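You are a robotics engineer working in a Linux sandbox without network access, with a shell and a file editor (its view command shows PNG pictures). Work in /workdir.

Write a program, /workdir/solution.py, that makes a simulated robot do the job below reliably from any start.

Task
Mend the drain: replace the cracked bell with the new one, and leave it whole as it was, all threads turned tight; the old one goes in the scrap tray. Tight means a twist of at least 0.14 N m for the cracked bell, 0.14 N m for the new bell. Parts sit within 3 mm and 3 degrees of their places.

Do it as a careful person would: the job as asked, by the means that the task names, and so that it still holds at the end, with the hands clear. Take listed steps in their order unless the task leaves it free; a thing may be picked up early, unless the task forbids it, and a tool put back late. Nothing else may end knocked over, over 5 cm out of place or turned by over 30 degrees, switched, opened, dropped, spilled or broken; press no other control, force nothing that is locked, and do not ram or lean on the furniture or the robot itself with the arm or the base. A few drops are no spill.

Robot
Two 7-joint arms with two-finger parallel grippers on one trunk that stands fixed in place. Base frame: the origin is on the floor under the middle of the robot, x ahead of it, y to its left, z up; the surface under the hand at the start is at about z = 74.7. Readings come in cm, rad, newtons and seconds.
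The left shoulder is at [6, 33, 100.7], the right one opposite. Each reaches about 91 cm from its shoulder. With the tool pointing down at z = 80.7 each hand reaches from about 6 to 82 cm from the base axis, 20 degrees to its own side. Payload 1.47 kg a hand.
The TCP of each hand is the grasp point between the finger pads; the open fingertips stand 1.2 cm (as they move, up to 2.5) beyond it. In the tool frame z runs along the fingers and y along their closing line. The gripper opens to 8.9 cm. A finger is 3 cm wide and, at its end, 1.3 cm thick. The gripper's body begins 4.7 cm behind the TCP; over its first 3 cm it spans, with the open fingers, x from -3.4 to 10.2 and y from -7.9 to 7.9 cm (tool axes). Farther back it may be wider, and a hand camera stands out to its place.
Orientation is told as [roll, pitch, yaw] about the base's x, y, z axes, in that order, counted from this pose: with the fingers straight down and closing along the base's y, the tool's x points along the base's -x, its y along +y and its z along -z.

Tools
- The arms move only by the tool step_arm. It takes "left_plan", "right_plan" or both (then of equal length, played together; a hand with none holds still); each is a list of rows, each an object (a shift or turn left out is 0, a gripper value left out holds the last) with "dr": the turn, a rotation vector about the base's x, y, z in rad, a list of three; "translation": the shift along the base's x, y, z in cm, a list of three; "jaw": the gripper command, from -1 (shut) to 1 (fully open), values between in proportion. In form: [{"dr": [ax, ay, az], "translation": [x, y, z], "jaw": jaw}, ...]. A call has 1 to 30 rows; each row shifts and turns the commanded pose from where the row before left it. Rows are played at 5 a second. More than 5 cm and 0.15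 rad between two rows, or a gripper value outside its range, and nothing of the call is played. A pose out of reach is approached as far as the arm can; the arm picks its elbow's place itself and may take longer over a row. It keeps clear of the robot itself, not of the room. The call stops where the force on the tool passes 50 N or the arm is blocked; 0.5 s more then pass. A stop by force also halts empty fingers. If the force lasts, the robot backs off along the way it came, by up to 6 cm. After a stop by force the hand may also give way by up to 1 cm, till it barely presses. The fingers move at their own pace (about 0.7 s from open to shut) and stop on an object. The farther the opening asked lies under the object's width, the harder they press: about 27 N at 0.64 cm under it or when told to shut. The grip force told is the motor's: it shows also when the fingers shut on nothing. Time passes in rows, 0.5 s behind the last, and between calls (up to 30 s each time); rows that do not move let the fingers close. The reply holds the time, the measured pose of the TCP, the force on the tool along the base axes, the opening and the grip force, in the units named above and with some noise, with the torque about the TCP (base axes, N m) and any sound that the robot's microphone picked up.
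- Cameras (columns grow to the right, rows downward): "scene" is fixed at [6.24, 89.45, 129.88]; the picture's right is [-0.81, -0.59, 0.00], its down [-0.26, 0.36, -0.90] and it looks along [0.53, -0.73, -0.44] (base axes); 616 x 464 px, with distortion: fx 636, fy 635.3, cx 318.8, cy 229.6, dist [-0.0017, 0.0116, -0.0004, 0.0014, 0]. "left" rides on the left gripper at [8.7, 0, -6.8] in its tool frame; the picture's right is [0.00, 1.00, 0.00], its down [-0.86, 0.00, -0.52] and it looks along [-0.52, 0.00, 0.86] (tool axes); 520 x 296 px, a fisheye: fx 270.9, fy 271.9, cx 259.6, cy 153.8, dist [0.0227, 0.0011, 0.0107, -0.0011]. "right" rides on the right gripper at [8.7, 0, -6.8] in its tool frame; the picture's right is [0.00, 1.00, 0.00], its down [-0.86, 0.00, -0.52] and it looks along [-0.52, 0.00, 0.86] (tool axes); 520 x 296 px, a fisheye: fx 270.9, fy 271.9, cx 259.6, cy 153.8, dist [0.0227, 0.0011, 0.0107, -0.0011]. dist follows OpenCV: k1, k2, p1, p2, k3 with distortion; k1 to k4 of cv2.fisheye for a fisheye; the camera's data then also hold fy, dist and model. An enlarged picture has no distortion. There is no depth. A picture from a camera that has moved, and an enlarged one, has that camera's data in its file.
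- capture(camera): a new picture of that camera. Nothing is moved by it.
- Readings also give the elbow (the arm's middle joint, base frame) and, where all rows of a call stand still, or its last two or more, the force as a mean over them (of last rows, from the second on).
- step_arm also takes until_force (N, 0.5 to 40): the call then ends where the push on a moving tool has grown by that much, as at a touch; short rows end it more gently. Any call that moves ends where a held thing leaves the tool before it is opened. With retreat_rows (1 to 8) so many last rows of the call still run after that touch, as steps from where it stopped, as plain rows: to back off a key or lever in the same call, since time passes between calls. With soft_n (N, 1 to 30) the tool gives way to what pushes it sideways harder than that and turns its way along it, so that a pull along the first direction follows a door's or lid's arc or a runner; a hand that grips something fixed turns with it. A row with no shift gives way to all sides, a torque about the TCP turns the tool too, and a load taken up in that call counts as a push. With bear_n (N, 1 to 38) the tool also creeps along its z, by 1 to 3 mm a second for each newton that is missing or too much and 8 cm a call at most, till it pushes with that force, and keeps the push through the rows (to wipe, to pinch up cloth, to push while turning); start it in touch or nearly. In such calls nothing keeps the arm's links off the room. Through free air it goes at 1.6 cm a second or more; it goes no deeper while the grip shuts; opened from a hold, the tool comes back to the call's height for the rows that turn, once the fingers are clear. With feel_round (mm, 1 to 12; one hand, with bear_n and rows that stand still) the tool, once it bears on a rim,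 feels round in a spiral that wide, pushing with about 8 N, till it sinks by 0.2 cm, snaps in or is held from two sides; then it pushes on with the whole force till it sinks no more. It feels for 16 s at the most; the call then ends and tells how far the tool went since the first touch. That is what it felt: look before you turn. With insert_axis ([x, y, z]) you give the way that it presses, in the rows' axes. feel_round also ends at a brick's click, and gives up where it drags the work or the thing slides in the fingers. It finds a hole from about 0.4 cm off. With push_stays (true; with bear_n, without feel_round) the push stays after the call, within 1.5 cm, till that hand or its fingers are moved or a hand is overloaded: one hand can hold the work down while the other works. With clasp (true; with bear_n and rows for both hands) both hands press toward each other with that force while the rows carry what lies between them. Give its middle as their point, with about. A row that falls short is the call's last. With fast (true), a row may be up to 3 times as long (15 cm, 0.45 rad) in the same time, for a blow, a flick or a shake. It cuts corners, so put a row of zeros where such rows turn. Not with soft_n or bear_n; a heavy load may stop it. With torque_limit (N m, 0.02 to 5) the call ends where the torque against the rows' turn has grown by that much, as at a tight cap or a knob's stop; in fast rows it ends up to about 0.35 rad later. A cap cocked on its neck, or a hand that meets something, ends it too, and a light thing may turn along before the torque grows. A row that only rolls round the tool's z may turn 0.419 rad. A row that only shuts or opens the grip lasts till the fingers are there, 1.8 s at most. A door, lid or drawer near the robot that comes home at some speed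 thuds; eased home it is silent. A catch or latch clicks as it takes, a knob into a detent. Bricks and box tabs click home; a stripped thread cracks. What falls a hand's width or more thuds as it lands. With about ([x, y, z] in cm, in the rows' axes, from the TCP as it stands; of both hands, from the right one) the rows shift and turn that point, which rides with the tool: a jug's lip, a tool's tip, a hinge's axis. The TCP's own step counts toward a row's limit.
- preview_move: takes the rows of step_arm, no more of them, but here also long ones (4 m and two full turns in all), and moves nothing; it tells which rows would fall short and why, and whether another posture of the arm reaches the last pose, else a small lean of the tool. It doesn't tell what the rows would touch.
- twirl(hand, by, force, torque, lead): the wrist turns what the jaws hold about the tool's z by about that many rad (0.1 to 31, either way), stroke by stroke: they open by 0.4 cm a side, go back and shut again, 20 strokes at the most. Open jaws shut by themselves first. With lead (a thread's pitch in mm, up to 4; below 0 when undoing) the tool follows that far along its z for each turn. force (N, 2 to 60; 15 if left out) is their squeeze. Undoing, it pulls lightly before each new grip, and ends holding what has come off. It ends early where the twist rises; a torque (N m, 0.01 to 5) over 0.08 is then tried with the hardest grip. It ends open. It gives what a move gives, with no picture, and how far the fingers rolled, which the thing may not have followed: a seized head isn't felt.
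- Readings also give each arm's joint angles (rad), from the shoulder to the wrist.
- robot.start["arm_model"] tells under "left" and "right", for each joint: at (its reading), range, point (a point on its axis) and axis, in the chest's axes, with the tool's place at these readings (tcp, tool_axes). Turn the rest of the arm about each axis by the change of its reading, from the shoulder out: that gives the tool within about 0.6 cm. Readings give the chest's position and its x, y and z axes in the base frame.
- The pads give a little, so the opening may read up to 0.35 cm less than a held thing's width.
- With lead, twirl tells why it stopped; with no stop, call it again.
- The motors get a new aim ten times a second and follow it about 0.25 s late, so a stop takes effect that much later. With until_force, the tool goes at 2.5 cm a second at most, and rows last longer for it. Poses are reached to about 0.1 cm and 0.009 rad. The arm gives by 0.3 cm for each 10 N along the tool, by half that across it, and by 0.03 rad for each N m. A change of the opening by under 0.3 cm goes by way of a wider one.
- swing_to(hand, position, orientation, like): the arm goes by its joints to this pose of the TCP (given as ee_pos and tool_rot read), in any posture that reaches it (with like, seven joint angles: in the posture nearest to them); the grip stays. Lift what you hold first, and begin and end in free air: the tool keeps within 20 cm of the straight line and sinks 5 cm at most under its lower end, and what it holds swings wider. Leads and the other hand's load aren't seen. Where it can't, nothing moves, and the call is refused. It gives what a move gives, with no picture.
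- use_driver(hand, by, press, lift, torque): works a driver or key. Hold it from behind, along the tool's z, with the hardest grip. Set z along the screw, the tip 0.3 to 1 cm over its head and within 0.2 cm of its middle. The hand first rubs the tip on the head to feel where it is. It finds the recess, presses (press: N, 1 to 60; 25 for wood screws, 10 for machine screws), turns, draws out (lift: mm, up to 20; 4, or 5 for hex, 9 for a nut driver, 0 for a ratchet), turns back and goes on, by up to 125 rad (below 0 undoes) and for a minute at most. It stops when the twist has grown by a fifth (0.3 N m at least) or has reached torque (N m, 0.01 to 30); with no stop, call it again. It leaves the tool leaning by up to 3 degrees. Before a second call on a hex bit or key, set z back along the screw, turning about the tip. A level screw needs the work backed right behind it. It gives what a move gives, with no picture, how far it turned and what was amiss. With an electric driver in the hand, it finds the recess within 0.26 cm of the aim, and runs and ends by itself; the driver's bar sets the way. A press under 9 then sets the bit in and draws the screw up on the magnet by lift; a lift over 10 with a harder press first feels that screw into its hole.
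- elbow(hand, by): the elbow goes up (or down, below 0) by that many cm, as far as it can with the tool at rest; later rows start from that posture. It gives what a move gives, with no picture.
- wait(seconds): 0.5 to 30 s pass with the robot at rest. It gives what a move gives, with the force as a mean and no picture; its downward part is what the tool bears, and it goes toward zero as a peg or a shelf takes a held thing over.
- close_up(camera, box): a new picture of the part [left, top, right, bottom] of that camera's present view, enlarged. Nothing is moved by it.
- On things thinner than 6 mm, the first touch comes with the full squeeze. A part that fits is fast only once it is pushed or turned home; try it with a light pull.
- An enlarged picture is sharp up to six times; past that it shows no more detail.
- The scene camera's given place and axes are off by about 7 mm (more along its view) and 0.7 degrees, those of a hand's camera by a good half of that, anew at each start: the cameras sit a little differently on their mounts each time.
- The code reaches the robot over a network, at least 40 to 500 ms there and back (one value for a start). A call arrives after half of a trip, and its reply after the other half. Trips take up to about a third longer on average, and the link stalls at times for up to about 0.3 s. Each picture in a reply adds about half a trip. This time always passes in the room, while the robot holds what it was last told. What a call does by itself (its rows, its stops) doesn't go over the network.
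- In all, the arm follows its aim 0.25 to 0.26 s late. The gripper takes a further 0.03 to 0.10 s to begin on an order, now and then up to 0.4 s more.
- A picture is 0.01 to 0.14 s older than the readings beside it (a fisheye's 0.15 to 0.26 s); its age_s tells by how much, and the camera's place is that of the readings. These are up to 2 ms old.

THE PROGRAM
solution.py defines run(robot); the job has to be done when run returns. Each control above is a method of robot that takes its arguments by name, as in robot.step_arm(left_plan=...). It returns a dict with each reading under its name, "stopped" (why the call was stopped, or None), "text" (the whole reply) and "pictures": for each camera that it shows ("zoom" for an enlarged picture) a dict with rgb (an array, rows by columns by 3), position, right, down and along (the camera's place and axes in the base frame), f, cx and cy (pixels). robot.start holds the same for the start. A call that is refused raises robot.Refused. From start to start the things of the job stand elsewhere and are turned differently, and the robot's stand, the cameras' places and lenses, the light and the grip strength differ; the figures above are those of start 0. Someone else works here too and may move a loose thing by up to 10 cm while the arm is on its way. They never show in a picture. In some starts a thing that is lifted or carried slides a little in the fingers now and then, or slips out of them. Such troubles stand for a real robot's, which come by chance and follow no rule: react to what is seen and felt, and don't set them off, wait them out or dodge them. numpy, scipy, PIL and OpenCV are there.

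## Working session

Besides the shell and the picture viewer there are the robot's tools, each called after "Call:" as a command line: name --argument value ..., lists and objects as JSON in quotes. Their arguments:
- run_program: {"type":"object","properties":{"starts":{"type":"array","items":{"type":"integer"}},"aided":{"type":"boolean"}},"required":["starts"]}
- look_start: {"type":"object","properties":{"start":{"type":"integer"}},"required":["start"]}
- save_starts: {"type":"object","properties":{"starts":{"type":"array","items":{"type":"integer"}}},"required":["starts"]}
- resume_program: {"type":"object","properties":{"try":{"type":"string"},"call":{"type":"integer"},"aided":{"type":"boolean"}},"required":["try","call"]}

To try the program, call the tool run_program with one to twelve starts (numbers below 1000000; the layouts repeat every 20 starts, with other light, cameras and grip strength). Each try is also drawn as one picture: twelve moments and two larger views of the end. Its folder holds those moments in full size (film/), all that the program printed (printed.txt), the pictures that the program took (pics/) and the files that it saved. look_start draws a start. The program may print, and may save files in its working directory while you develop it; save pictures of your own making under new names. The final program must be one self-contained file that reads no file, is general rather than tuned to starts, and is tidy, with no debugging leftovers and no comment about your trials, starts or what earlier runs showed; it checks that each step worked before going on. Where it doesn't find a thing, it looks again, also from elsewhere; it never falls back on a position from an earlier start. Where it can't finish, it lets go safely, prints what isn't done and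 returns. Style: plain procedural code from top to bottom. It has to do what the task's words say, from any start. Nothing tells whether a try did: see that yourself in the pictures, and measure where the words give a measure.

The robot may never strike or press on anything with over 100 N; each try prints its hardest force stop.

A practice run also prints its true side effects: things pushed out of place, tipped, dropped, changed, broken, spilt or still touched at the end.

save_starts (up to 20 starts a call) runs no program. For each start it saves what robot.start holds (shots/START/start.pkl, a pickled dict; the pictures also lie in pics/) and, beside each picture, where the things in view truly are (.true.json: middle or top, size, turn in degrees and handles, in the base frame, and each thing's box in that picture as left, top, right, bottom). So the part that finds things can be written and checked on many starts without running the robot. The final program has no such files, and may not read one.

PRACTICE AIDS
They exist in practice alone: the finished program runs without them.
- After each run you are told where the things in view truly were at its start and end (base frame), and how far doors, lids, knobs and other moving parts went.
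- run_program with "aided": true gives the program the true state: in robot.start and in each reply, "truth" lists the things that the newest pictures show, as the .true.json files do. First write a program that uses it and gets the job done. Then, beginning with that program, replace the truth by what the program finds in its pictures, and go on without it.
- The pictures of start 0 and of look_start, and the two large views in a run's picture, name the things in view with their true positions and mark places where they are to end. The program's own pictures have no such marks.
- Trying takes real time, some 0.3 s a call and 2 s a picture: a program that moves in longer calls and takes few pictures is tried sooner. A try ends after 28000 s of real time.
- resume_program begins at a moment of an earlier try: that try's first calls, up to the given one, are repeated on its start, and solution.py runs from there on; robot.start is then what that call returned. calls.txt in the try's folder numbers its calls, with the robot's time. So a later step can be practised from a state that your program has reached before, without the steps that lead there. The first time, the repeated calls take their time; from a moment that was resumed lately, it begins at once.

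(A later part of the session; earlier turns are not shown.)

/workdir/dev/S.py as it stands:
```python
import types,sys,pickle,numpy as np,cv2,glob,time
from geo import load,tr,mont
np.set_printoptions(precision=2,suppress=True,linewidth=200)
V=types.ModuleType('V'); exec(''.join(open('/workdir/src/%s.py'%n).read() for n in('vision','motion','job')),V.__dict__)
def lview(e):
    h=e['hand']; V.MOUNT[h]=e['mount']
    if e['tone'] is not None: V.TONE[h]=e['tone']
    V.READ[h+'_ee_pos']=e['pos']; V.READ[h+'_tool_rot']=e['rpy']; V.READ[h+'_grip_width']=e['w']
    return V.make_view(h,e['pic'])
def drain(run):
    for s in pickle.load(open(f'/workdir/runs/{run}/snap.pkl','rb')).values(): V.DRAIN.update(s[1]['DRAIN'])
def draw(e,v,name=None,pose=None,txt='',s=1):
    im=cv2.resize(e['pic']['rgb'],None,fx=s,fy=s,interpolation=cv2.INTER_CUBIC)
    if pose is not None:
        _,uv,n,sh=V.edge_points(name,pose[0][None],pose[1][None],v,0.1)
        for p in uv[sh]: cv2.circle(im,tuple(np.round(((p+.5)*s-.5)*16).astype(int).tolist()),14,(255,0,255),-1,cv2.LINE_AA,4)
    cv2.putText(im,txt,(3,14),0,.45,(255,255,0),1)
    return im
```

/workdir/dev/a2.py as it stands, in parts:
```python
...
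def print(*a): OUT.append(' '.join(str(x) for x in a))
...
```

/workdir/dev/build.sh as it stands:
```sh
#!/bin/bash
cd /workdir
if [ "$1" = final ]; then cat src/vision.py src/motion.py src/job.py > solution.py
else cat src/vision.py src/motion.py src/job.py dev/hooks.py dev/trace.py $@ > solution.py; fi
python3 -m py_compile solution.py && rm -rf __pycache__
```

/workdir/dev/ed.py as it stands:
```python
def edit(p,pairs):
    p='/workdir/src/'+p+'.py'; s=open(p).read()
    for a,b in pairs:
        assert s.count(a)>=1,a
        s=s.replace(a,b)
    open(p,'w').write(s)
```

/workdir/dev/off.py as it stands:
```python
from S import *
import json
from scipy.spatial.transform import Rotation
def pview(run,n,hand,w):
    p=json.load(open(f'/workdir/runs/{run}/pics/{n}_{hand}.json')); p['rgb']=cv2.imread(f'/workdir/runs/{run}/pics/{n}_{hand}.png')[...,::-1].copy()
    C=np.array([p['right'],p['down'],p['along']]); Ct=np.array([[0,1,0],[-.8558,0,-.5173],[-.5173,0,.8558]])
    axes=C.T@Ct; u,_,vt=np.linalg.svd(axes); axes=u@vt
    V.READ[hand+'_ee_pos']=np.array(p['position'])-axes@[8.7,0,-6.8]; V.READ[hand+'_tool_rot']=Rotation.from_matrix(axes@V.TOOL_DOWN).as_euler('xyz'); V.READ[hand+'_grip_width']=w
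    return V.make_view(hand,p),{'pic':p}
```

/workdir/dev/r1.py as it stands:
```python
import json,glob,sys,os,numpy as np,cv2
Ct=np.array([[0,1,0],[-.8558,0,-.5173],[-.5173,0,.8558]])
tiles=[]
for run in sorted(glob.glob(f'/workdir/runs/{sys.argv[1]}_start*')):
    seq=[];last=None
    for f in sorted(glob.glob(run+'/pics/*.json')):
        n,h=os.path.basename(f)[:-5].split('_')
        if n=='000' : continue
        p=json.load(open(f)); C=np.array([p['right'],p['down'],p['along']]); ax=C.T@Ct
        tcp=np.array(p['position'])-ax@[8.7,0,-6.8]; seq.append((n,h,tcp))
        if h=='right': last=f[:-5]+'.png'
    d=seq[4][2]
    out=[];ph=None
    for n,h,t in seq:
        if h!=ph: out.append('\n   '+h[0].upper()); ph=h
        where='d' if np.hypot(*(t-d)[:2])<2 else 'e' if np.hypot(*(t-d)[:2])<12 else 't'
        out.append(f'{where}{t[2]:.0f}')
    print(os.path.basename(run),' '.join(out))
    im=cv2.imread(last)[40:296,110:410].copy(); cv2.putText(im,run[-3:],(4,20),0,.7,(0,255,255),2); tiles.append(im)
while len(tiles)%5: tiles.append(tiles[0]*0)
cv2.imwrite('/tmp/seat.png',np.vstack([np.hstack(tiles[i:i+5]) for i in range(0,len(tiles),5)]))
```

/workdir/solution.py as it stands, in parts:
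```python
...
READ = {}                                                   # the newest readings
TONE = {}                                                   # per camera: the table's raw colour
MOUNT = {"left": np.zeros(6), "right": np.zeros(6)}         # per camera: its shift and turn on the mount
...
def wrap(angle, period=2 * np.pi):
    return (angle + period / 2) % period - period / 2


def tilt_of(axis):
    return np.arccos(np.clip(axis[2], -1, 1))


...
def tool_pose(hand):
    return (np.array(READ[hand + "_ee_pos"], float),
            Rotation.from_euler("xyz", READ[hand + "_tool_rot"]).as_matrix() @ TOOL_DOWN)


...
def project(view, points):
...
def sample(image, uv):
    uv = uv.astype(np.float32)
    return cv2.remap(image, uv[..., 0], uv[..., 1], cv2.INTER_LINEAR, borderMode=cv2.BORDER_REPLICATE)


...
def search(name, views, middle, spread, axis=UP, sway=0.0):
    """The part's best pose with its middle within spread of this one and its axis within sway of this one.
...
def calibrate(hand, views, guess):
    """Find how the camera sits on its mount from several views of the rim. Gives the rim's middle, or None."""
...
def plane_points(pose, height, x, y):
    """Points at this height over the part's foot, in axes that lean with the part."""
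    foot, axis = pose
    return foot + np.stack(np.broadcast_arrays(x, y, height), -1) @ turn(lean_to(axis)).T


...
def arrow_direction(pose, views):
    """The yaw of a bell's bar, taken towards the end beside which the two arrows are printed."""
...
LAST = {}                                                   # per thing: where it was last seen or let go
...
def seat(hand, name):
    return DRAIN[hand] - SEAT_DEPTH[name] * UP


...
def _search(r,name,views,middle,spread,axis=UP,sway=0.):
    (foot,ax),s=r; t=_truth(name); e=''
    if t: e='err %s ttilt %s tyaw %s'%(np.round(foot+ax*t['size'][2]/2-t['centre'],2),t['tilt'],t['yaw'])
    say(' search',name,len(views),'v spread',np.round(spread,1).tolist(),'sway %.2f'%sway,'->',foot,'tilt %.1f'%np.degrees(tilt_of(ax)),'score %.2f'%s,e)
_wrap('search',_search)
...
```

```bash
cd /workdir; python3 dev/sum.py 028 | grep "^028" | grep " b " | cut -c1-200; python3 dev/sum.py 027 | grep "^027" | grep " b " | cut -c1-200; awk '/^> put_back basket/,/^< put_back/' runs/036_start86/out.txt | grep -E "search basket 1 v spread \[0.[69]|yaw |TOUCH|^< lower" | grep -v "\[22\|\[1.0" | cut -c1-170; awk '/^> set_aside basket/,/^> carry/' runs/036_start86/out.txt | grep -E "search basket|^ yaw|TOUCH|calib" | cut -c1-170; grep calib runs/036_start86/out.txt
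```

```text
028_start103 OK |cover h |baske h |scrap h |fit_n b -1.92 {t0 e0.3 T [ -8.9 -24.9 -10.4] t0} h |baske h |cover h
028_start58 OK |cover h |baske h |scrap h |fit_n b -2.12 {t0 e0.2 T [-10.1 -21.2 -10.5] t0} grip_handle=X {t0 e0.2 T [-10.2 -27.3 -10.5] t0} h |baske h |cover h SLIP {t0 e0.1 T [ 3. 26.9 -11.7] t0} h
028_start63 OK |cover h |baske h |scrap h |fit_n b -2.03 {t0 e0.1 T [ -9. -24.1 -10.3] t0} h |baske grip_handle=X {t0 e0.1 T [-12.1 24.7 -11.5] t0} h |cover h
 yaw -0.2
 yaw -0.1
  #211 l 7 {'until_force': 3} t 315.0 [34.16, 25.31, 77.52] [-0.002, -0.003, -0.002] F [-0.2, 0.9, 1.3] Tz 0.01 w 3.83 ['TOUCH']
 search basket 1 v spread [0.9, 0.9, 0.9] sway 0.15 -> [34.02 25.34 89.42] tilt 0.2 score 0.72 err [0.02 0.04 0.02] ttilt 0 tyaw -90.0
 yaw -0.3
 search basket 1 v spread [0.9, 0.9, 0.9] sway 0.15 -> [44.92  5.04 87.96] tilt 0.2 score 0.73 err [ 0.02  0.04 -0.04] ttilt 0 tyaw -90.0
 yaw 0.1
 search basket 1 v spread [0.9, 0.9, 0.9] sway 0.15 -> [45.11  5.13 85.11] tilt 0.2 score 0.72 err [0.01 0.03 0.01] ttilt 0 tyaw -90.0
 yaw 0.1
  #228 l 10 {'until_force': 3} t 339.2 [45.19, 4.81, 86.92] [0.004, -0.005, 0.01] F [-0.2, -0.6, 0.2] Tz 0.03 w 1.61 ['TOUCH']
< lower -0.07
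  #230 l 6 {'until_force': 3} t 341.6 [45.2, 4.91, 86.72] [0.004, -0.005, 0.01] F [0.1, 0.2, 0.5] Tz -0.01 w 3.75 ['TOUCH']
 search basket 1 v spread [0.6, 0.6, 0.6] sway 0.00 -> [45.17  4.86 83.84] tilt 0.0 score 0.70 err [ 0.07  0.06 -0.06] ttilt 0 tyaw -90.0
 yaw -0.0
 yaw -0.0
 yaw 0.0
  #247 l 7 {'until_force': 3} t 365.0 [45.07, 4.76, 86.73] [0.0, 0.002, -0.002] F [-0.4, 0.3, -0.1] Tz -0.03 w 3.75 ['TOUCH']
 search basket 1 v spread [0.9, 0.9, 0.9] sway 0.15 -> [45.17  4.93 89.39] tilt 0.1 score 0.69 err [-0.03  0.03 -0.01] ttilt 0 tyaw -90.0
 yaw -0.1
 search basket 1 v spread [0.9, 0.9, 0.9] sway 0.15 -> [45.09  5.09 87.91] tilt 0.2 score 0.71 err [0.09 0.09 0.01] ttilt 0 tyaw -90.0
 yaw -0.1
 search basket 1 v spread [0.9, 0.9, 0.9] sway 0.15 -> [44.99  5.16 85.28] tilt 0.1 score 0.71 err [-0.01  0.06 -0.02] ttilt 0 tyaw -90.0
 yaw -0.1
  #262 l 10 {'until_force': 3} t 383.2 [45.12, 4.96, 86.98] [0.0, 0.0, -0.004] F [0.6, 0.0, 0.0] Tz -0.02 w 1.61 ['TOUCH']
< lower -0.06
  #264 l 6 {'until_force': 3} t 385.6 [45.15, 4.97, 86.71] [0.0, 0.0, -0.002] F [0.4, 0.4, 0.6] Tz 0.04 w 3.75 ['TOUCH']
 search basket 1 v spread [0.6, 0.6, 0.6] sway 0.00 -> [45.27  5.01 83.84] tilt 0.0 score 0.72 err [ 0.07  0.01 -0.06] ttilt 0 tyaw -90.0
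 yaw -0.2
 yaw -0.2
 yaw -0.2
  #281 l 7 {'until_force': 3} t 407.9 [45.12, 4.92, 86.73] [0.0, -0.002, 0.005] F [0.6, 0.2, 0.7] Tz 0.0 w 3.75 ['TOUCH']
 search basket 1 v spread [0.9, 0.9, 0.9] sway 0.15 -> [45.16  4.98 89.48] tilt 0.1 score 0.70 err [ 0.06  0.08 -0.02] ttilt 0 tyaw -90.0
 yaw 0.0
 search basket 1 v spread [0.9, 0.9, 0.9] sway 0.15 -> [45.08  5.   87.98] tilt 0.1 score 0.71 err [ 0.08  0.1  -0.02] ttilt 0 tyaw -90.0
 yaw 0.0
 search basket 1 v spread [0.9, 0.9, 0.9] sway 0.15 -> [45.19  5.09 85.2 ] tilt 0.2 score 0.74 err [-0.01  0.08 -0.  ] ttilt 0 tyaw -90.0
 yaw -0.4
  #296 l 10 {'until_force': 3} t 426.1 [44.97, 4.92, 86.92] [-0.002, 0.0, -0.002] F [0.4, -0.6, 0.3] Tz 0.02 w 1.59 ['TOUCH']
< lower -0.05
  #298 l 6 {'until_force': 3} t 428.2 [44.86, 4.81, 86.73] [0.0, 0.0, -0.002] F [-0.4, -0.3, 0.9] Tz -0.02 w 3.78 ['TOUCH']
 search basket 1 v spread [0.6, 0.6, 0.6] sway 0.00 -> [45.14  4.93 83.85] tilt 0.0 score 0.68 err [ 0.04  0.03 -0.05] ttilt 0 tyaw -90.0
 yaw 0.2
 search basket 1 v spread [22.0, 26.0, 0.5] sway 0.00 -> [48.97  5.04 75.15] tilt 0.0 score 0.32 err [ 3.97  0.04 -8.75] ttilt 0 tyaw -90.0
 search basket 1 v spread [1.0, 1.0, 0.6] sway 0.00 -> [45.16  5.03 83.75] tilt 0.0 score 0.73 err [ 0.16  0.03 -0.15] ttilt 0 tyaw -90.0
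 search basket 1 v spread [1.0, 1.0, 1.0] sway 0.00 -> [45.09  5.05 83.84] tilt 0.0 score 0.68 err [ 0.09  0.05 -0.06] ttilt 0 tyaw -90.0
 yaw 0.0
 search basket 1 v spread [1.0, 1.0, 1.0] sway 0.00 -> [45.04  5.07 83.89] tilt 0.0 score 0.62 err [ 0.04  0.07 -0.01] ttilt 0 tyaw -90.0
 yaw 0.0
  #77 l 7 {'until_force': 3} t 104.6 [45.07, 5.1, 86.74] [-0.002, -0.004, 0.0] F [-0.4, 0.2, 0.1] Tz 0.01 w 3.76 ['TOUCH']
 calib left [45.05  5.06 87.54] [-0.09  0.1  -0.2 ] [ 0.17 -0.27  0.05]
 calib right [45.07  4.95 87.53] [-0.08 -0.41 -0.58] [ 0.28  0.14 -0.31]
```

```bash
cd /workdir/dev; python3 - <<'E'
from ed import edit
edit('job',[('''    else:
        LAST[hold["name"]] = tool_pose(hand)[0]
    return held
''','''    elif not hold.get("lost"):
        print(f"The {hold['name']} slipped from the grip and will be sought again.")
        LAST[hold["name"]], hold["lost"] = tool_pose(hand)[0], True
    return held
''')])
E
cd ..; dev/build.sh final; awk 'length>120' solution.py | wc -l; diff dev/final_035.py solution.py; md5sum solution.py
```

```text
0
365a366,376
> def arrow_direction(pose, views):
>     """The yaw of a bell's bar, taken towards the end beside which the two arrows are printed."""
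>     yaw = bar_direction(pose, views)[0]
>     x, y = np.meshgrid([1.6, 1.75], [-1.7, -1.5, 1.5, 1.7])
>     light = []
>     for end in (yaw, yaw + np.pi):
>         points = plane_points(pose, 3.3, x * np.cos(end) - y * np.sin(end), x * np.sin(end) + y * np.cos(end))
>         light.append(np.mean([sample(view["lab"][..., 0], project(view, points)) for view in views]))
>     return yaw + np.pi * np.argmin(light)
> 
> 
743c754
<             TURNED[name] = bar_direction(pose, views)[0]
---
>             TURNED[name] = arrow_direction(pose, views)
870,871c881,883
<     else:
<         LAST[hold["name"]] = tool_pose(hand)[0]
---
>     elif not hold.get("lost"):
>         print(f"The {hold['name']} slipped from the grip and will be sought again.")
>         LAST[hold["name"]], hold["lost"] = tool_pose(hand)[0], True
1019a1032,1038
> def fitting_yaw(hand, hold):
>     """The yaw from which the held bell ends turned as the old one was, or half a turn off if the wrist needs that."""
>     least, most = WRIST[hand][0] + THREAD_TURN - 0.1, WRIST[hand][1]
>     yaw = least + (HOME["cracked bell"]["yaw"] + THREAD_TURN - hold["yaw"] - least) % (2 * np.pi)
>     return yaw if yaw < most else yaw - np.pi
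> 
> 
1024d1042
<     start = best_yaws(hand, home + 6 * UP, UP, HOME["cracked bell"]["yaw"] + THREAD_TURN, np.pi, 0.0)[0]
1037a1056
>         start = fitting_yaw(hand, hold)
d9456ad5920fc5fed537996f971d6fce  solution.py
```

Call:
run_program --starts '[116,117,118,119,120,121,122,123,124,125]'

```text
start 116: the program ran to its end; ended at 376 s after 264 calls; force stops 0; side effects: none; picture: runs/037_start116/film.png
truly, at the start (base frame, cm): strainer basket middle [45.0, 15.0, 85.2], turned -90.0 degrees; slotted drain cover middle [45.0, 15.0, 87.9], turned -90.0 degrees; new bell middle [35.5, -7.0, 77.1], turned -28.0 degrees; trap scrap top [51.3, -10.8, 75.1], turned -91.0 degrees; scrap tray middle [51.3, -10.8, 76.2], turned -91.0 degrees; brass finial middle [34.5, -33.5, 75.7], turned 90.0 degrees; brass finial middle [41.0, -33.5, 75.7], turned 90.0 degrees; brass finial middle [47.5, -33.5, 75.7], turned 90.0 degrees; brass finial middle [54.0, -33.5, 75.7], turned 90.0 degrees
truly, at the end (base frame, cm): strainer basket middle [45.0, 15.0, 85.2], turned -90.0 degrees; slotted drain cover middle [45.0, 15.0, 87.9], turned -90.0 degrees; cracked bell middle [52.8, -11.0, 77.5], turned 0.0 degrees; trap scrap top [51.3, -10.8, 75.1], turned -91.0 degrees; brass finial middle [34.5, -33.5, 75.7], turned 90.0 degrees; brass finial middle [41.0, -33.5, 75.7], turned 90.0 degrees; scrap tray middle [51.3, -10.8, 76.2], turned -91.0 degrees; brass finial middle [47.5, -33.5, 75.7], turned 90.0 degrees; leaflet middle [70.7, 30.6, 88.0], turned -81.0 degrees; brass finial middle [54.0, -33.5, 75.7], turned 90.0 degrees; square wooden plate middle [38.5, -46.5, 76.6], turned -90.0 degrees; shelf rest middle [46.5, -46.5,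 75.4], turned -90.0 degrees; square wooden plate middle [54.5, -46.5, 76.6], turned -90.0 degrees
truly, parts that move: green gift box right inner wall turns from 90 (shut) to 0 (open) degrees: 0 at the start, 0 to 0 on the way, 0 at the end; green gift box right wall top turns from 90 (shut) to 0 (open) degrees: 0 at the start, 0 to 0 on the way, 0 at the end; green gift box right outer wall turns from 90 (shut) to 0 (open) degrees: -0 at the start, -0 to -0 on the way, -0 at the end; green gift box right back ear turns from 90 (shut) to 0 (open) degrees: 0 at the start, 0 to 0 on the way, 0 at the end; green gift box right lid wing turns from 90 (shut) to 0 (open) degrees: 0 at the start, 0 to 0 on the way, 0 at the end; green gift box right front ear turns from 90 (shut) to 0 (open) degrees: -0 at the start, -0 to -0 on the way, -0 at the end; green gift box back wall turns from 90 (shut) to 0 (open) degrees: -0 at the start, -0 to -0 on the way, -0 at the end
The new bell turned 90 degrees and holds a twist of 0.42 N m.
The drain is mended.

start 117: the program ran to its end; ended at 434 s after 284 calls; force stops 0; side effects: none; picture: runs/037_start117/film.png
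truly, at the start (base frame, cm): strainer basket middle [45.0, 15.0, 85.2], turned -90.0 degrees; slotted drain cover middle [45.0, 15.0, 87.9], turned -90.0 degrees; new bell middle [39.1, -8.2, 77.1], turned 115.0 degrees; trap scrap top [56.9, -4.3, 75.1], turned -83.0 degrees; leaflet middle [65.8, 28.9, 88.0], turned -91.0 degrees; scrap tray middle [56.9, -4.3, 76.2], turned -83.0 degrees; round bean tin middle [40.0, 51.0, 75.8], turned -90.0 degrees; brass finial middle [41.0, -33.5, 75.7], turned 90.0 degrees; brass finial middle [34.5, -33.5, 75.7], turned 90.0 degrees; brass finial middle [47.5, -33.5, 75.7], turned 90.0 degrees
truly, at the end (base frame, cm): strainer basket middle [45.1, 14.9, 85.2], turned -90.0 degrees; slotted drain cover middle [45.0, 14.9, 87.9], turned -90.0 degrees; cracked bell middle [57.5, -4.6, 77.5], turned 0.0 degrees; trap scrap top [56.9, -4.2, 75.1], turned -83.0 degrees; leaflet middle [65.8, 28.9, 88.0], turned -91.0 degrees; brass finial middle [34.5, -33.5, 75.7], turned 90.0 degrees; brass finial middle [41.0, -33.5, 75.7], turned 90.0 degrees; brass finial middle [47.5, -33.5, 75.7], turned 90.0 degrees; scrap tray middle [56.9, -4.2, 76.2], turned -83.0 degrees; brass finial middle [54.0, -33.5, 75.7], turned 90.0 degrees; square wooden plate middle [38.5, -46.5, 76.6], turned -90.0 degrees; shelf rest middle [46.5, -46.5, 75.4], turned -90.0 degrees; square wooden plate middle [54.5, -46.5, 76.6], turned -90.0 degrees
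truly, parts that move: green gift box right inner wall turns from 90 (shut) to 0 (open) degrees: 0 at the start, 0 to 0 on the way, 0 at the end; green gift box right wall top turns from 90 (shut) to 0 (open) degrees: 0 at the start, 0 to 0 on the way, 0 at the end; green gift box right outer wall turns from 90 (shut) to 0 (open) degrees: -0 at the start, -0 to -0 on the way, -0 at the end; green gift box right back ear turns from 90 (shut) to 0 (open) degrees: 0 at the start, 0 to 0 on the way, 0 at the end; green gift box right lid wing turns from 90 (shut) to 0 (open) degrees: 0 at the start, 0 to 0 on the way, 0 at the end; green gift box right front ear turns from 90 (shut) to 0 (open) degrees: -0 at the start, -0 to -0 on the way, -0 at the end; green gift box back wall turns from 90 (shut) to 0 (open) degrees: -0 at the start, -0 to -0 on the way, -0 at the end; green gift box front wall turns from 90 (shut) to 0 (open) degrees: 0 at the start, 0 to 0 on the way, 0 at the end
The new bell turned 91 degrees and holds a twist of 0.57 N m.
The drain is mended.

start 118: the program ran to its end; ended at 426 s after 281 calls; force stops 0; side effects: none; picture: runs/037_start118/film.png
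truly, at the start (base frame, cm): strainer basket middle [40.0, 15.0, 85.2], turned -90.0 degrees; slotted drain cover middle [40.0, 15.0, 87.9], turned -90.0 degrees; new bell middle [29.2, -3.0, 77.1], turned -132.0 degrees; trap scrap top [45.1, -9.4, 75.1], turned -93.0 degrees; scrap tray middle [45.1, -9.4, 76.2], turned -93.0 degrees; leaflet middle [62.6, 29.7, 88.0], turned -85.0 degrees; round bean tin middle [35.0, 51.0, 75.8], turned -90.0 degrees; brass finial middle [49.0, -33.5, 75.7], turned 90.0 degrees; brass finial middle [42.5, -33.5, 75.7], turned 90.0 degrees
truly, at the end (base frame, cm): strainer basket middle [40.0, 14.9, 85.2], turned -90.0 degrees; slotted drain cover middle [40.1, 15.0, 87.9], turned -91.0 degrees; cracked bell middle [45.6, -9.7, 77.5], turned 0.0 degrees; trap scrap top [45.1, -9.4, 75.1], turned -93.0 degrees; brass finial middle [29.5, -33.5, 75.7], turned 90.0 degrees; brass finial middle [36.0, -33.5, 75.7], turned 90.0 degrees; scrap tray middle [45.1, -9.4, 76.2], turned -93.0 degrees; leaflet middle [62.6, 29.7, 88.0], turned -85.0 degrees; brass finial middle [42.5, -33.5, 75.7], turned 90.0 degrees; brass finial middle [49.0, -33.5, 75.7], turned 90.0 degrees; square wooden plate middle [33.5, -46.5, 76.6], turned -90.0 degrees; shelf rest middle [41.5, -46.5, 75.4], turned -90.0 degrees; square wooden plate middle [49.5, -46.5, 76.6], turned -90.0 degrees
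truly, parts that move: green gift box right inner wall turns from 90 (shut) to 0 (open) degrees: 0 at the start, 0 to 0 on the way, 0 at the end; green gift box right wall top turns from 90 (shut) to 0 (open) degrees: 0 at the start, 0 to 0 on the way, 0 at the end; green gift box right outer wall turns from 90 (shut) to 0 (open) degrees: -0 at the start, -0 to -0 on the way, -0 at the end; green gift box right back ear turns from 90 (shut) to 0 (open) degrees: 0 at the start, 0 to 0 on the way, 0 at the end; green gift box right lid wing turns from 90 (shut) to 0 (open) degrees: 0 at the start, 0 to 0 on the way, 0 at the end; green gift box back wall turns from 90 (shut) to 0 (open) degrees: -0 at the start, -0 to -0 on the way, -0 at the end; green gift box right front ear turns from 90 (shut) to 0 (open) degrees: -0 at the start, -0 to -0 on the way, -0 at the end
The new bell turned 90 degrees and holds a twist of 0.50 N m.
The drain is mended.

start 119: the program ran to its end; ended at 425 s after 280 calls; force stops 0; side effects: none; picture: runs/037_start119/film.png
truly, at the start (base frame, cm): strainer basket middle [40.0, 10.0, 85.2], turned -90.0 degrees; slotted drain cover middle [40.0, 10.0, 87.9], turned -90.0 degrees; new bell middle [33.7, -12.8, 77.1], turned -172.0 degrees; trap scrap top [57.0, -11.0, 75.1], turned -117.0 degrees; leaflet middle [68.8, 29.0, 88.0], turned -105.0 degrees; scrap tray middle [57.0, -11.0, 76.2], turned -117.0 degrees; brass finial middle [36.0, -38.5, 75.7], turned 90.0 degrees; round bean tin middle [35.0, 46.0, 75.8], turned -90.0 degrees; brass finial middle [42.5, -38.5, 75.7], turned 90.0 degrees; brass finial middle [29.5, -38.5, 75.7], turned 90.0 degrees; brass finial middle [49.0, -38.5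, 75.7], turned 90.0 degrees
truly, at the end (base frame, cm): strainer basket middle [40.2, 10.0, 85.2], turned -90.0 degrees; slotted drain cover middle [40.1, 10.0, 87.9], turned -90.0 degrees; cracked bell middle [56.7, -10.7, 77.5], turned 0.0 degrees; trap scrap top [57.0, -11.0, 75.1], turned -117.0 degrees; brass finial middle [29.5, -38.5, 75.7], turned 90.0 degrees; brass finial middle [36.0, -38.5, 75.7], turned 90.0 degrees; brass finial middle [42.5, -38.5, 75.7], turned 90.0 degrees; brass finial middle [49.0, -38.5, 75.7], turned 90.0 degrees; scrap tray middle [57.0, -11.0, 76.2], turned -117.0 degrees; square wooden plate middle [33.5, -51.5, 76.6], turned -90.0 degrees; leaflet middle [68.8, 29.0, 88.0], turned -105.0 degrees; shelf rest middle [41.5, -51.5, 75.4], turned -90.0 degrees; square wooden plate middle [49.5, -51.5, 76.6], turned -90.0 degrees
truly, parts that move: green gift box right inner wall turns from 90 (shut) to 0 (open) degrees: 0 at the start, 0 to 0 on the way, 0 at the end; green gift box right wall top turns from 90 (shut) to 0 (open) degrees: 0 at the start, 0 to 0 on the way, 0 at the end; green gift box right outer wall turns from 90 (shut) to 0 (open) degrees: -0 at the start, -0 to -0 on the way, -0 at the end; green gift box right back ear turns from 90 (shut) to 0 (open) degrees: 0 at the start, 0 to 0 on the way, 0 at the end; green gift box right lid wing turns from 90 (shut) to 0 (open) degrees: 0 at the start, 0 to 0 on the way, 0 at the end; green gift box right front ear turns from 90 (shut) to 0 (open) degrees: -0 at the start, -0 to -0 on the way, -0 at the end; green gift box front wall turns from 90 (shut) to 0 (open) degrees: 0 at the start, 0 to 0 on the way, 0 at the end; green gift box back wall turns from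 90 (shut) to 0 (open) degrees: -0 at the start, -0 to -0 on the way, -0 at the end
The new bell slipped from the grip and will be sought again.
The new bell turned 90 degrees and holds a twist of 0.54 N m.
The drain is mended.

start 120: the program ran to its end; ended at 441 s after 258 calls; force stops 0; side effects: none; picture: runs/037_start120/film.png
truly, at the start (base frame, cm): strainer basket middle [45.0, 15.0, 85.2], turned -90.0 degrees; slotted drain cover middle [45.0, 15.0, 87.9], turned -90.0 degrees; new bell middle [42.6, -11.1, 77.1], turned -159.0 degrees; trap scrap top [58.3, -6.6, 75.1], turned -116.0 degrees; scrap tray middle [58.3, -6.6, 76.2], turned -116.0 degrees; brass finial middle [47.5, -33.5, 75.7], turned 90.0 degrees; brass finial middle [41.0, -33.5, 75.7], turned 90.0 degrees; brass finial middle [54.0, -33.5, 75.7], turned 90.0 degrees; brass finial middle [34.5, -33.5, 75.7], turned 90.0 degrees; round bean tin middle [40.0, 51.0, 75.8], turned -90.0 degrees; leaflet middle [73.0, 31.0, 88.0], turned -100.0 degrees
truly, at the end (base frame, cm): strainer basket middle [45.0, 15.0, 85.2], turned -90.0 degrees; slotted drain cover middle [45.0, 15.0, 87.9], turned -90.0 degrees; cracked bell middle [58.1, -6.9, 77.5], turned 0.0 degrees; trap scrap top [58.3, -6.6, 75.1], turned -116.0 degrees; brass finial middle [34.5, -33.5, 75.7], turned 90.0 degrees; brass finial middle [41.0, -33.5, 75.7], turned 90.0 degrees; brass finial middle [47.5, -33.5, 75.7], turned 90.0 degrees; brass finial middle [54.0, -33.5, 75.7], turned 90.0 degrees; scrap tray middle [58.3, -6.6, 76.2], turned -116.0 degrees; leaflet middle [73.0, 31.0, 88.0], turned -100.0 degrees; square wooden plate middle [38.5, -46.5, 76.6], turned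 -90.0 degrees; shelf rest middle [46.5, -46.5, 75.4], turned -90.0 degrees; square wooden plate middle [54.5, -46.5, 76.6], turned -90.0 degrees
truly, parts that move: green gift box right inner wall turns from 90 (shut) to 0 (open) degrees: 0 at the start, 0 to 0 on the way, 0 at the end; green gift box right wall top turns from 90 (shut) to 0 (open) degrees: 0 at the start, 0 to 0 on the way, 0 at the end; green gift box right back ear turns from 90 (shut) to 0 (open) degrees: 0 at the start, 0 to 0 on the way, 0 at the end; green gift box right outer wall turns from 90 (shut) to 0 (open) degrees: -0 at the start, -0 to -0 on the way, -0 at the end; green gift box right lid wing turns from 90 (shut) to 0 (open) degrees: 0 at the start, 0 to 0 on the way, 0 at the end; green gift box right front ear turns from 90 (shut) to 0 (open) degrees: -0 at the start, -0 to -0 on the way, -0 at the end; green gift box front wall turns from 90 (shut) to 0 (open) degrees: 0 at the start, 0 to 0 on the way, 0 at the end; green gift box lid turns from 90 (shut) to 0 (open) degrees: -0 at the start, -0 to -0 on the way, -0 at the end
The new bell turned 90 degrees and holds a twist of 0.48 N m.
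The drain is mended.

start 121: the program ran to its end; ended at 394 s after 266 calls; force stops 0; side effects: none; picture: runs/037_start121/film.png
truly, at the start (base frame, cm): strainer basket middle [45.0, 10.0, 85.2], turned -90.0 degrees; slotted drain cover middle [45.0, 10.0, 87.9], turned -90.0 degrees; new bell middle [38.7, -16.2, 77.1], turned -139.0 degrees; trap scrap top [54.9, -13.2, 75.1], turned -89.0 degrees; scrap tray middle [54.9, -13.2, 76.2], turned -89.0 degrees; brass finial middle [34.5, -38.5, 75.7], turned 90.0 degrees; brass finial middle [41.0, -38.5, 75.7], turned 90.0 degrees; brass finial middle [47.5, -38.5, 75.7], turned 90.0 degrees
truly, at the end (base frame, cm): strainer basket middle [45.0, 9.9, 85.2], turned -90.0 degrees; slotted drain cover middle [45.1, 9.9, 87.9], turned -90.0 degrees; cracked bell middle [55.6, -13.3, 77.5], turned 0.0 degrees; trap scrap top [54.9, -13.2, 75.1], turned -89.0 degrees; brass finial middle [34.5, -38.5, 75.7], turned 90.0 degrees; brass finial middle [41.0, -38.5, 75.7], turned 90.0 degrees; brass finial middle [47.5, -38.5, 75.7], turned 90.0 degrees; scrap tray middle [54.9, -13.2, 76.2], turned -89.0 degrees; leaflet middle [67.8, 29.6, 88.0], turned -94.0 degrees; brass finial middle [54.0, -38.5, 75.7], turned 90.0 degrees; square wooden plate middle [38.5, -51.5, 76.6], turned -90.0 degrees; shelf rest middle [46.5, -51.5, 75.4], turned -90.0 degrees; square wooden plate middle [54.5, -51.5, 76.6], turned -90.0 degrees
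truly, parts that move: green gift box right inner wall turns from 90 (shut) to 0 (open) degrees: 0 at the start, 0 to 0 on the way, 0 at the end; green gift box right wall top turns from 90 (shut) to 0 (open) degrees: 0 at the start, 0 to 0 on the way, 0 at the end; green gift box right outer wall turns from 90 (shut) to 0 (open) degrees: -0 at the start, -0 to -0 on the way, -0 at the end; green gift box right back ear turns from 90 (shut) to 0 (open) degrees: 0 at the start, 0 to 0 on the way, 0 at the end; green gift box right lid wing turns from 90 (shut) to 0 (open) degrees: 0 at the start, 0 to 0 on the way, 0 at the end; green gift box right front ear turns from 90 (shut) to 0 (open) degrees: -0 at the start, -0 to -0 on the way, -0 at the end; green gift box back wall turns from 90 (shut) to 0 (open) degrees: -0 at the start, -0 to -0 on the way, -0 at the end
The new bell turned 90 degrees and holds a twist of 0.48 N m.
The drain is mended.

start 122: the program ran to its end; ended at 371 s after 268 calls; force stops 0; side effects: none; picture: runs/037_start122/film.png
truly, at the start (base frame, cm): strainer basket middle [45.0, 10.0, 85.2], turned -90.0 degrees; slotted drain cover middle [45.0, 10.0, 87.9], turned -90.0 degrees; new bell middle [41.0, -15.7, 77.1], turned 151.0 degrees; trap scrap top [63.6, -8.8, 75.1], turned -57.0 degrees; leaflet middle [70.4, 33.5, 88.0], turned -92.0 degrees; round bean tin middle [40.0, 46.0, 75.8], turned -90.0 degrees; brass finial middle [34.5, -38.5, 75.7], turned 90.0 degrees; brass finial middle [41.0, -38.5, 75.7], turned 90.0 degrees; scrap tray middle [63.6, -8.8, 76.2], turned -57.0 degrees; brass finial middle [47.5, -38.5, 75.7], turned 90.0 degrees
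truly, at the end (base frame, cm): strainer basket middle [45.1, 9.9, 85.2], turned -90.0 degrees; slotted drain cover middle [45.0, 10.0, 87.9], turned -90.0 degrees; cracked bell middle [63.0, -9.1, 77.5], turned 0.0 degrees; trap scrap top [63.6, -8.8, 75.1], turned -57.0 degrees; brass finial middle [34.5, -38.5, 75.7], turned 90.0 degrees; brass finial middle [41.0, -38.5, 75.7], turned 90.0 degrees; brass finial middle [47.5, -38.5, 75.7], turned 90.0 degrees; brass finial middle [54.0, -38.5, 75.7], turned 90.0 degrees; scrap tray middle [63.6, -8.8, 76.2], turned -57.0 degrees; leaflet middle [70.4, 33.5, 88.0], turned -92.0 degrees; square wooden plate middle [38.5, -51.5, 76.6], turned -90.0 degrees; shelf rest middle [46.5, -51.5, 75.4], turned -90.0 degrees; square wooden plate middle [54.5, -51.5, 76.6], turned -90.0 degrees
truly, parts that move: green gift box right inner wall turns from 90 (shut) to 0 (open) degrees: 0 at the start, 0 to 0 on the way, 0 at the end; green gift box right wall top turns from 90 (shut) to 0 (open) degrees: 0 at the start, 0 to 0 on the way, 0 at the end; green gift box right back ear turns from 90 (shut) to 0 (open) degrees: 0 at the start, 0 to 0 on the way, 0 at the end; green gift box right outer wall turns from 90 (shut) to 0 (open) degrees: -0 at the start, -0 to -0 on the way, -0 at the end; green gift box right lid wing turns from 90 (shut) to 0 (open) degrees: 0 at the start, 0 to 0 on the way, 0 at the end; green gift box right front ear turns from 90 (shut) to 0 (open) degrees: -0 at the start, -0 to -0 on the way, -0 at the end; green gift box back wall turns from 90 (shut) to 0 (open) degrees: -0 at the start, -0 to -0 on the way, -0 at the end; green gift box lid turns from 90 (shut) to 0 (open) degrees: -0 at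 the start, -0 to -0 on the way, -0 at the end
The new bell turned 90 degrees and holds a twist of 0.30 N m.
The drain is mended.

start 123: the program ran to its end; ended at 491 s after 300 calls; force stops 0; side effects: none; picture: runs/037_start123/film.png
truly, at the start (base frame, cm): strainer basket middle [40.0, 10.0, 85.2], turned -90.0 degrees; slotted drain cover middle [40.0, 10.0, 87.9], turned -90.0 degrees; new bell middle [29.9, -7.0, 77.1], turned 37.0 degrees; trap scrap top [47.9, -11.4, 75.1], turned -71.0 degrees; scrap tray middle [47.9, -11.4, 76.2], turned -71.0 degrees; leaflet middle [61.0, 24.5, 88.0], turned -85.0 degrees
truly, at the end (base frame, cm): strainer basket middle [40.1, 10.0, 85.2], turned -90.0 degrees; slotted drain cover middle [40.1, 10.0, 87.9], turned -90.0 degrees; cracked bell middle [48.4, -10.9, 77.5], turned 0.0 degrees; trap scrap top [47.9, -11.4, 75.1], turned -71.0 degrees; leaflet middle [61.0, 24.5, 88.0], turned -85.0 degrees; brass finial middle [29.5, -38.5, 75.7], turned 90.0 degrees; brass finial middle [36.0, -38.5, 75.7], turned 90.0 degrees; brass finial middle [42.5, -38.5, 75.7], turned 90.0 degrees; scrap tray middle [47.9, -11.4, 76.2], turned -71.0 degrees; brass finial middle [49.0, -38.5, 75.7], turned 90.0 degrees; square wooden plate middle [33.5, -51.5, 76.6], turned -90.0 degrees; shelf rest middle [41.5, -51.5, 75.4], turned -90.0 degrees; square wooden plate middle [49.5, -51.5, 76.6], turned -90.0 degrees
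truly, parts that move: green gift box right inner wall turns from 90 (shut) to 0 (open) degrees: 0 at the start, 0 to 0 on the way, 0 at the end; green gift box right wall top turns from 90 (shut) to 0 (open) degrees: 0 at the start, 0 to 0 on the way, 0 at the end; green gift box right outer wall turns from 90 (shut) to 0 (open) degrees: -0 at the start, -0 to -0 on the way, -0 at the end; green gift box right back ear turns from 90 (shut) to 0 (open) degrees: 0 at the start, 0 to 0 on the way, 0 at the end; green gift box right front ear turns from 90 (shut) to 0 (open) degrees: -0 at the start, -0 to -0 on the way, -0 at the end; green gift box right lid wing turns from 90 (shut) to 0 (open) degrees: 0 at the start, 0 to 0 on the way, 0 at the end; green gift box back wall turns from 90 (shut) to 0 (open) degrees: -0 at the start, -0 to -0 on the way, -0 at the end
The new bell turned 91 degrees and holds a twist of 0.47 N m.
The drain is mended.

start 124: the program ran to its end; ended at 382 s after 265 calls; force stops 0; side effects: none; picture: runs/037_start124/film.png
truly, at the start (base frame, cm): strainer basket middle [40.0, 10.0, 85.2], turned -90.0 degrees; slotted drain cover middle [40.0, 10.0, 87.9], turned -90.0 degrees; new bell middle [28.0, -8.0, 77.1], turned -172.0 degrees; trap scrap top [53.9, -13.4, 75.1], turned -127.0 degrees; leaflet middle [62.2, 30.5, 88.0], turned -89.0 degrees; scrap tray middle [53.9, -13.4, 76.2], turned -127.0 degrees; round bean tin middle [35.0, 46.0, 75.8], turned -90.0 degrees; brass finial middle [36.0, -38.5, 75.7], turned 90.0 degrees; brass finial middle [42.5, -38.5, 75.7], turned 90.0 degrees; brass finial middle [29.5, -38.5, 75.7], turned 90.0 degrees
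truly, at the end (base frame, cm): strainer basket middle [40.0, 10.0, 85.2], turned -90.0 degrees; slotted drain cover middle [40.0, 9.9, 87.9], turned -90.0 degrees; cracked bell middle [54.0, -13.5, 77.5], turned 0.0 degrees; trap scrap top [53.9, -13.4, 75.1], turned -127.0 degrees; brass finial middle [29.5, -38.5, 75.7], turned 90.0 degrees; brass finial middle [36.0, -38.5, 75.7], turned 90.0 degrees; brass finial middle [42.5, -38.5, 75.7], turned 90.0 degrees; leaflet middle [62.2, 30.5, 88.0], turned -89.0 degrees; brass finial middle [49.0, -38.5, 75.7], turned 90.0 degrees; scrap tray middle [53.9, -13.4, 76.2], turned -127.0 degrees; square wooden plate middle [33.5, -51.5, 76.6], turned -90.0 degrees; shelf rest middle [41.5, -51.5, 75.4], turned -90.0 degrees; square wooden plate middle [49.5, -51.5, 76.6], turned -90.0 degrees
truly, parts that move: green gift box right inner wall turns from 90 (shut) to 0 (open) degrees: 0 at the start, 0 to 0 on the way, 0 at the end; green gift box right wall top turns from 90 (shut) to 0 (open) degrees: 0 at the start, 0 to 0 on the way, 0 at the end; green gift box right outer wall turns from 90 (shut) to 0 (open) degrees: -0 at the start, -0 to -0 on the way, -0 at the end; green gift box right back ear turns from 90 (shut) to 0 (open) degrees: 0 at the start, 0 to 0 on the way, 0 at the end; green gift box right lid wing turns from 90 (shut) to 0 (open) degrees: 0 at the start, 0 to 0 on the way, 0 at the end; green gift box right front ear turns from 90 (shut) to 0 (open) degrees: -0 at the start, -0 to -0 on the way, -0 at the end; green gift box back wall turns from 90 (shut) to 0 (open) degrees: -0 at the start, -0 to -0 on the way, -0 at the end
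The new bell turned 90 degrees and holds a twist of 0.46 N m.
The drain is mended.

start 125: the program ran to its end; ended at 452 s after 263 calls; force stops 0; side effects: none; picture: runs/037_start125/film.png
truly, at the start (base frame, cm): strainer basket middle [40.0, 10.0, 85.2], turned -90.0 degrees; slotted drain cover middle [40.0, 10.0, 87.9], turned -90.0 degrees; new bell middle [29.0, -11.1, 77.1], turned -47.0 degrees; trap scrap top [48.7, -14.1, 75.1], turned -97.0 degrees; scrap tray middle [48.7, -14.1, 76.2], turned -97.0 degrees; brass finial middle [42.5, -38.5, 75.7], turned 90.0 degrees; brass finial middle [49.0, -38.5, 75.7], turned 90.0 degrees; brass finial middle [36.0, -38.5, 75.7], turned 90.0 degrees; brass finial middle [29.5, -38.5, 75.7], turned 90.0 degrees; leaflet middle [62.7, 26.0, 88.0], turned -79.0 degrees; square wooden plate middle [49.5, -51.5, 76.6], turned -90.0 degrees
truly, at the end (base frame, cm): strainer basket middle [40.1, 10.0, 85.2], turned -90.0 degrees; slotted drain cover middle [40.0, 9.9, 87.9], turned -90.0 degrees; cracked bell middle [49.0, -14.2, 77.5], turned 0.0 degrees; trap scrap top [48.8, -14.1, 75.1], turned -97.0 degrees; brass finial middle [29.5, -38.5, 75.7], turned 90.0 degrees; brass finial middle [36.0, -38.5, 75.7], turned 90.0 degrees; brass finial middle [42.5, -38.5, 75.7], turned 90.0 degrees; leaflet middle [62.7, 26.0, 88.0], turned -79.0 degrees; scrap tray middle [48.8, -14.1, 76.2], turned -97.0 degrees; brass finial middle [49.0, -38.5, 75.7], turned 90.0 degrees; square wooden plate middle [33.5, -51.5, 76.6], turned -90.0 degrees; shelf rest middle [41.5, -51.5, 75.4], turned -90.0 degrees; square wooden plate middle [49.5, -51.5, 76.6], turned -90.0 degrees
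truly, parts that move: green gift box right inner wall turns from 90 (shut) to 0 (open) degrees: 0 at the start, 0 to 0 on the way, 0 at the end; green gift box right wall top turns from 90 (shut) to 0 (open) degrees: 0 at the start, 0 to 0 on the way, 0 at the end; green gift box right outer wall turns from 90 (shut) to 0 (open) degrees: -0 at the start, -0 to -0 on the way, -0 at the end; green gift box right back ear turns from 90 (shut) to 0 (open) degrees: 0 at the start, 0 to 0 on the way, 0 at the end; green gift box right lid wing turns from 90 (shut) to 0 (open) degrees: 0 at the start, 0 to 0 on the way, 0 at the end; green gift box right front ear turns from 90 (shut) to 0 (open) degrees: -0 at the start, -0 to -0 on the way, -0 at the end
The new bell turned 90 degrees and holds a twist of 0.46 N m.
The drain is mended.
```

```bash
cd /workdir/dev; python3 r1.py 037 | paste - - - - | sed 's/  */ /g; s/\t/ /g' | cut -c1-420; cat > r4.py <<'E'
from off import *
import os
tiles=[]
for s in range(116,126):
    run=f'037_start{s}'; V.TONE.clear(); V.MOUNT['right']=np.zeros(6)
    ns=[os.path.basename(f).split('_')[0] for f in sorted(glob.glob(f'/workdir/runs/{run}/pics/*_right.json'))][1:]
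    pview(run,ns[0],'right',8.9)
    vs=[pview(run,n,'right',4.2)[0] for n in ns[1:6]]
    guess=np.round(V.READ['right_ee_pos']*[1,1,0]/5)*5+[0,0,87.55]
    rim=V.calibrate('right',vs,guess); home=rim-8.55*V.UP; res=[]
    for n,name in((ns[7],'cracked bell'),(ns[-1],'new bell')):
        v,e=pview(run,n,'right',3.4); pose,sc=V.search(name,[v],home+1.7*V.UP,[1.]*3,V.UP,.15)
        yaw=V.arrow_direction(pose,[v]); res.append((pose,yaw,sc))
    x,y=np.meshgrid(np.linspace(5,-5,200),np.linspace(5,-5,200),indexing='ij')
    im=V.sample(e['pic']['rgb'],V.project(v,V.plane_points((home,V.UP),3.3,x,y)))[...,::-1].copy(); cv2.putText(im,str(s),(3,16),0,.6,(0,255,255),2); tiles.append(im)
    print(s,'new-old cm',res[1][0][0]-res[0][0][0],'yaw diff %.1f'%np.degrees(V.wrap(res[1][1]-res[0][1])),'tilt %.1f'%np.degrees(V.tilt_of(res[1][0][1])),'score %.2f'%res[1][2])
top=np.vstack([np.hstack(tiles[:5]),np.hstack(tiles[5:])])
fs=sorted(glob.glob('/workdir/runs/037_start119/pics/*_right.png'))[1:]
low=np.vstack([np.hstack([cv2.resize(cv2.imread(f),(333,190)) for f in fs[i:i+3]]) for i in(16,19)]); low=np.pad(low,((0,0),(0,1),(0,0)))
cv2.imwrite('/tmp/seat.png',np.vstack([top,low]))
E
python3 r4.py; md5sum ../solution.py ../runs/037_start125/solution.py
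```

```text
037_start116   L e102 e101 e103 d104 d97 e100 t108 t108 d96 d91 d93 t82 t79 t101 e101 t108 t107 d93 d88 d93 t82 t79 t101   R t105 e103 e102 e104 d105 d98 e101 d91 d86 d96 t96 t85 t82 t101 t101 t87 t82 t95 d89 d86 d92   L t101 t84 t79 t92 d91 d88 d94 t101 t83 t79 t92 d93 d91 d96
037_start117   L e102 e102 e104 d105 d98 e101 t107 t107 d95 d91 d93 t82 t79 t101 e101 t107 t107 d93 d88 d93 t82 t79 t100   R t104 e102 e101 e103 d104 d97 e100 d90 d86 d95 t95 t85 t82 t100 t100 t86 t81 t95 d89 d86 d92   L t101 t83 t79 t100 t103 t83 t79 t93 d91 d88 d94 t101 t83 t79 t93 d93 d91 d96
037_start118   L e103 e102 e104 d105 d97 e100 t108 t107 d96 d91 d93 t82 t79 t101 e101 t107 t108 d92 d88 d92 t82 t79 t101   R t104 e103 e101 e103 d104 d97 e100 d91 d86 d95 t96 t85 t83 t100 t100 t107 t107 t85 t100 t103 t86 t82 t95 d89 d86 d92   L t100 t83 t79 t92 d91 d88 d94 t100 t83 t79 t93 d92 d91 d96
037_start119   L e102 e101 e103 d104 d97 e100 t108 t107 d95 d91 d93 t82 t79 t100 e100 t108 t107 d92 d88 d92 t82 t79 t100   R t105 e102 e102 e104 d104 d97 e101 d91 d86 d96 t95 t85 t83 t101 t100 t87 t82 t100 t103 t87 t82 t95 d89 d86 d92   L t100 t83 t79 t93 d91 d88 d94 t100 t83 t79 t93 d92 d91 d96
037_start120   L e102 e101 e103 d104 d97 e101 t107 t108 d95 d91 d93 t82 t79 t100 e100 t107 t108 d93 d88 d92 t82 t79 t100   R t105 e102 e102 e103 d105 d98 e100 d91 d86 d96 t95 t85 t82 t101 t101 t87 t82 t95 d90 d87 d92   L t100 t83 t79 t92 d91 d88 d94 t101 t83 t79 t93 d92 d91 d96
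037_start121   L e103 e102 e104 d105 d98 e101 t107 t107 d95 d91 d93 t82 t79 t100 e101 t107 t108 d92 d88 d93 t82 t79 t101   R t105 e103 e101 e103 d104 d98 e101 d91 d86 d95 t96 t85 t83 t101 t100 t87 t82 t95 d89 d86 d92   L t101 t83 t79 t93 d91 d88 d94 t100 t83 t79 t92 d92 d91 d97
037_start122   L e102 e101 e103 d104 d97 e100 t108 t108 d95 d91 d92 t82 t79 t100 e101 t108 t107 d93 d88 d93 t82 t79 t101   R t104 e103 e101 e103 d105 d98 e100 d91 d86 d96 t96 t86 t83 t101 t101 t87 t82 t96 d89 d86 d92   L t100 t83 t79 t93 d91 d88 d94 t101 t83 t79 t93 d92 d91 d97
037_start123   L e102 e101 e103 d104 d97 e101 t107 t108 d95 d91 d92 t82 t79 t101 e101 t108 t108 d93 d88 d93 t82 t79 t101   R t105 e103 e102 e104 d104 d98 e101 d91 d86 d96 t96 t85 t82 t101 t101 t108 t107 t85 t93 t83 t80 t101 t103 t87 t82 t96 d89 d86 d92   L t101 t83 t79 t92 d91 d88 d94 t101 t83 t79 t93 d93 d91 d96
037_start124   L e102 e101 e103 d104 d97 e101 t108 t108 d95 d91 d93 t82 t79 t101 e101 t108 t108 d93 d88 d93 t82 t79 t101   R t105 e103 e102 e104 d105 d98 e101 d91 d86 d96 t96 t85 t83 t101 t100 t87 t82 t95 d90 d87 d92   L t101 t83 t79 t93 d91 d88 d94 t101 t83 t79 t93 d93 d91 d96
037_start125   L e103 e102 e104 d105 d98 e101 t108 t107 d96 d91 d93 t81 t79 t101 e100 t108 t108 d93 d88 d93 t82 t79 t100   R t105 e103 e101 e104 d105 d97 e101 d91 d86 d95 t96 t85 t82 t101 t101 t86 t82 t96 d89 d87 d92   L t101 t84 t79 t93 d91 d88 d93 t101 t83 t79 t93 d93 d91 d96
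116 new-old cm [-0.03 -0.01  0.01] yaw diff 0.5 tilt 0.6 score 0.82
117 new-old cm [-0.05  0.07  0.04] yaw diff 0.5 tilt 0.3 score 0.82
118 new-old cm [0.01 0.02 0.05] yaw diff 0.0 tilt 0.7 score 0.80
119 new-old cm [-0.01  0.02  0.01] yaw diff -0.5 tilt 0.6 score 0.83
120 new-old cm [-0.01  0.02 -0.  ] yaw diff 0.0 tilt 0.3 score 0.87
121 new-old cm [0.01 0.01 0.06] yaw diff 0.0 tilt 0.5 score 0.87
122 new-old cm [-0.03 -0.01 -0.  ] yaw diff -0.5 tilt 0.7 score 0.77
123 new-old cm [0.01 0.   0.02] yaw diff 0.0 tilt 0.5 score 0.81
124 new-old cm [-0.02  0.04 -0.  ] yaw diff 0.0 tilt 0.3 score 0.83
125 new-old cm [0.   0.01 0.02] yaw diff 0.0 tilt 0.5 score 0.83
d9456ad5920fc5fed537996f971d6fce  ../solution.py
d9456ad5920fc5fed537996f971d6fce  ../runs/037_start125/solution.py
```

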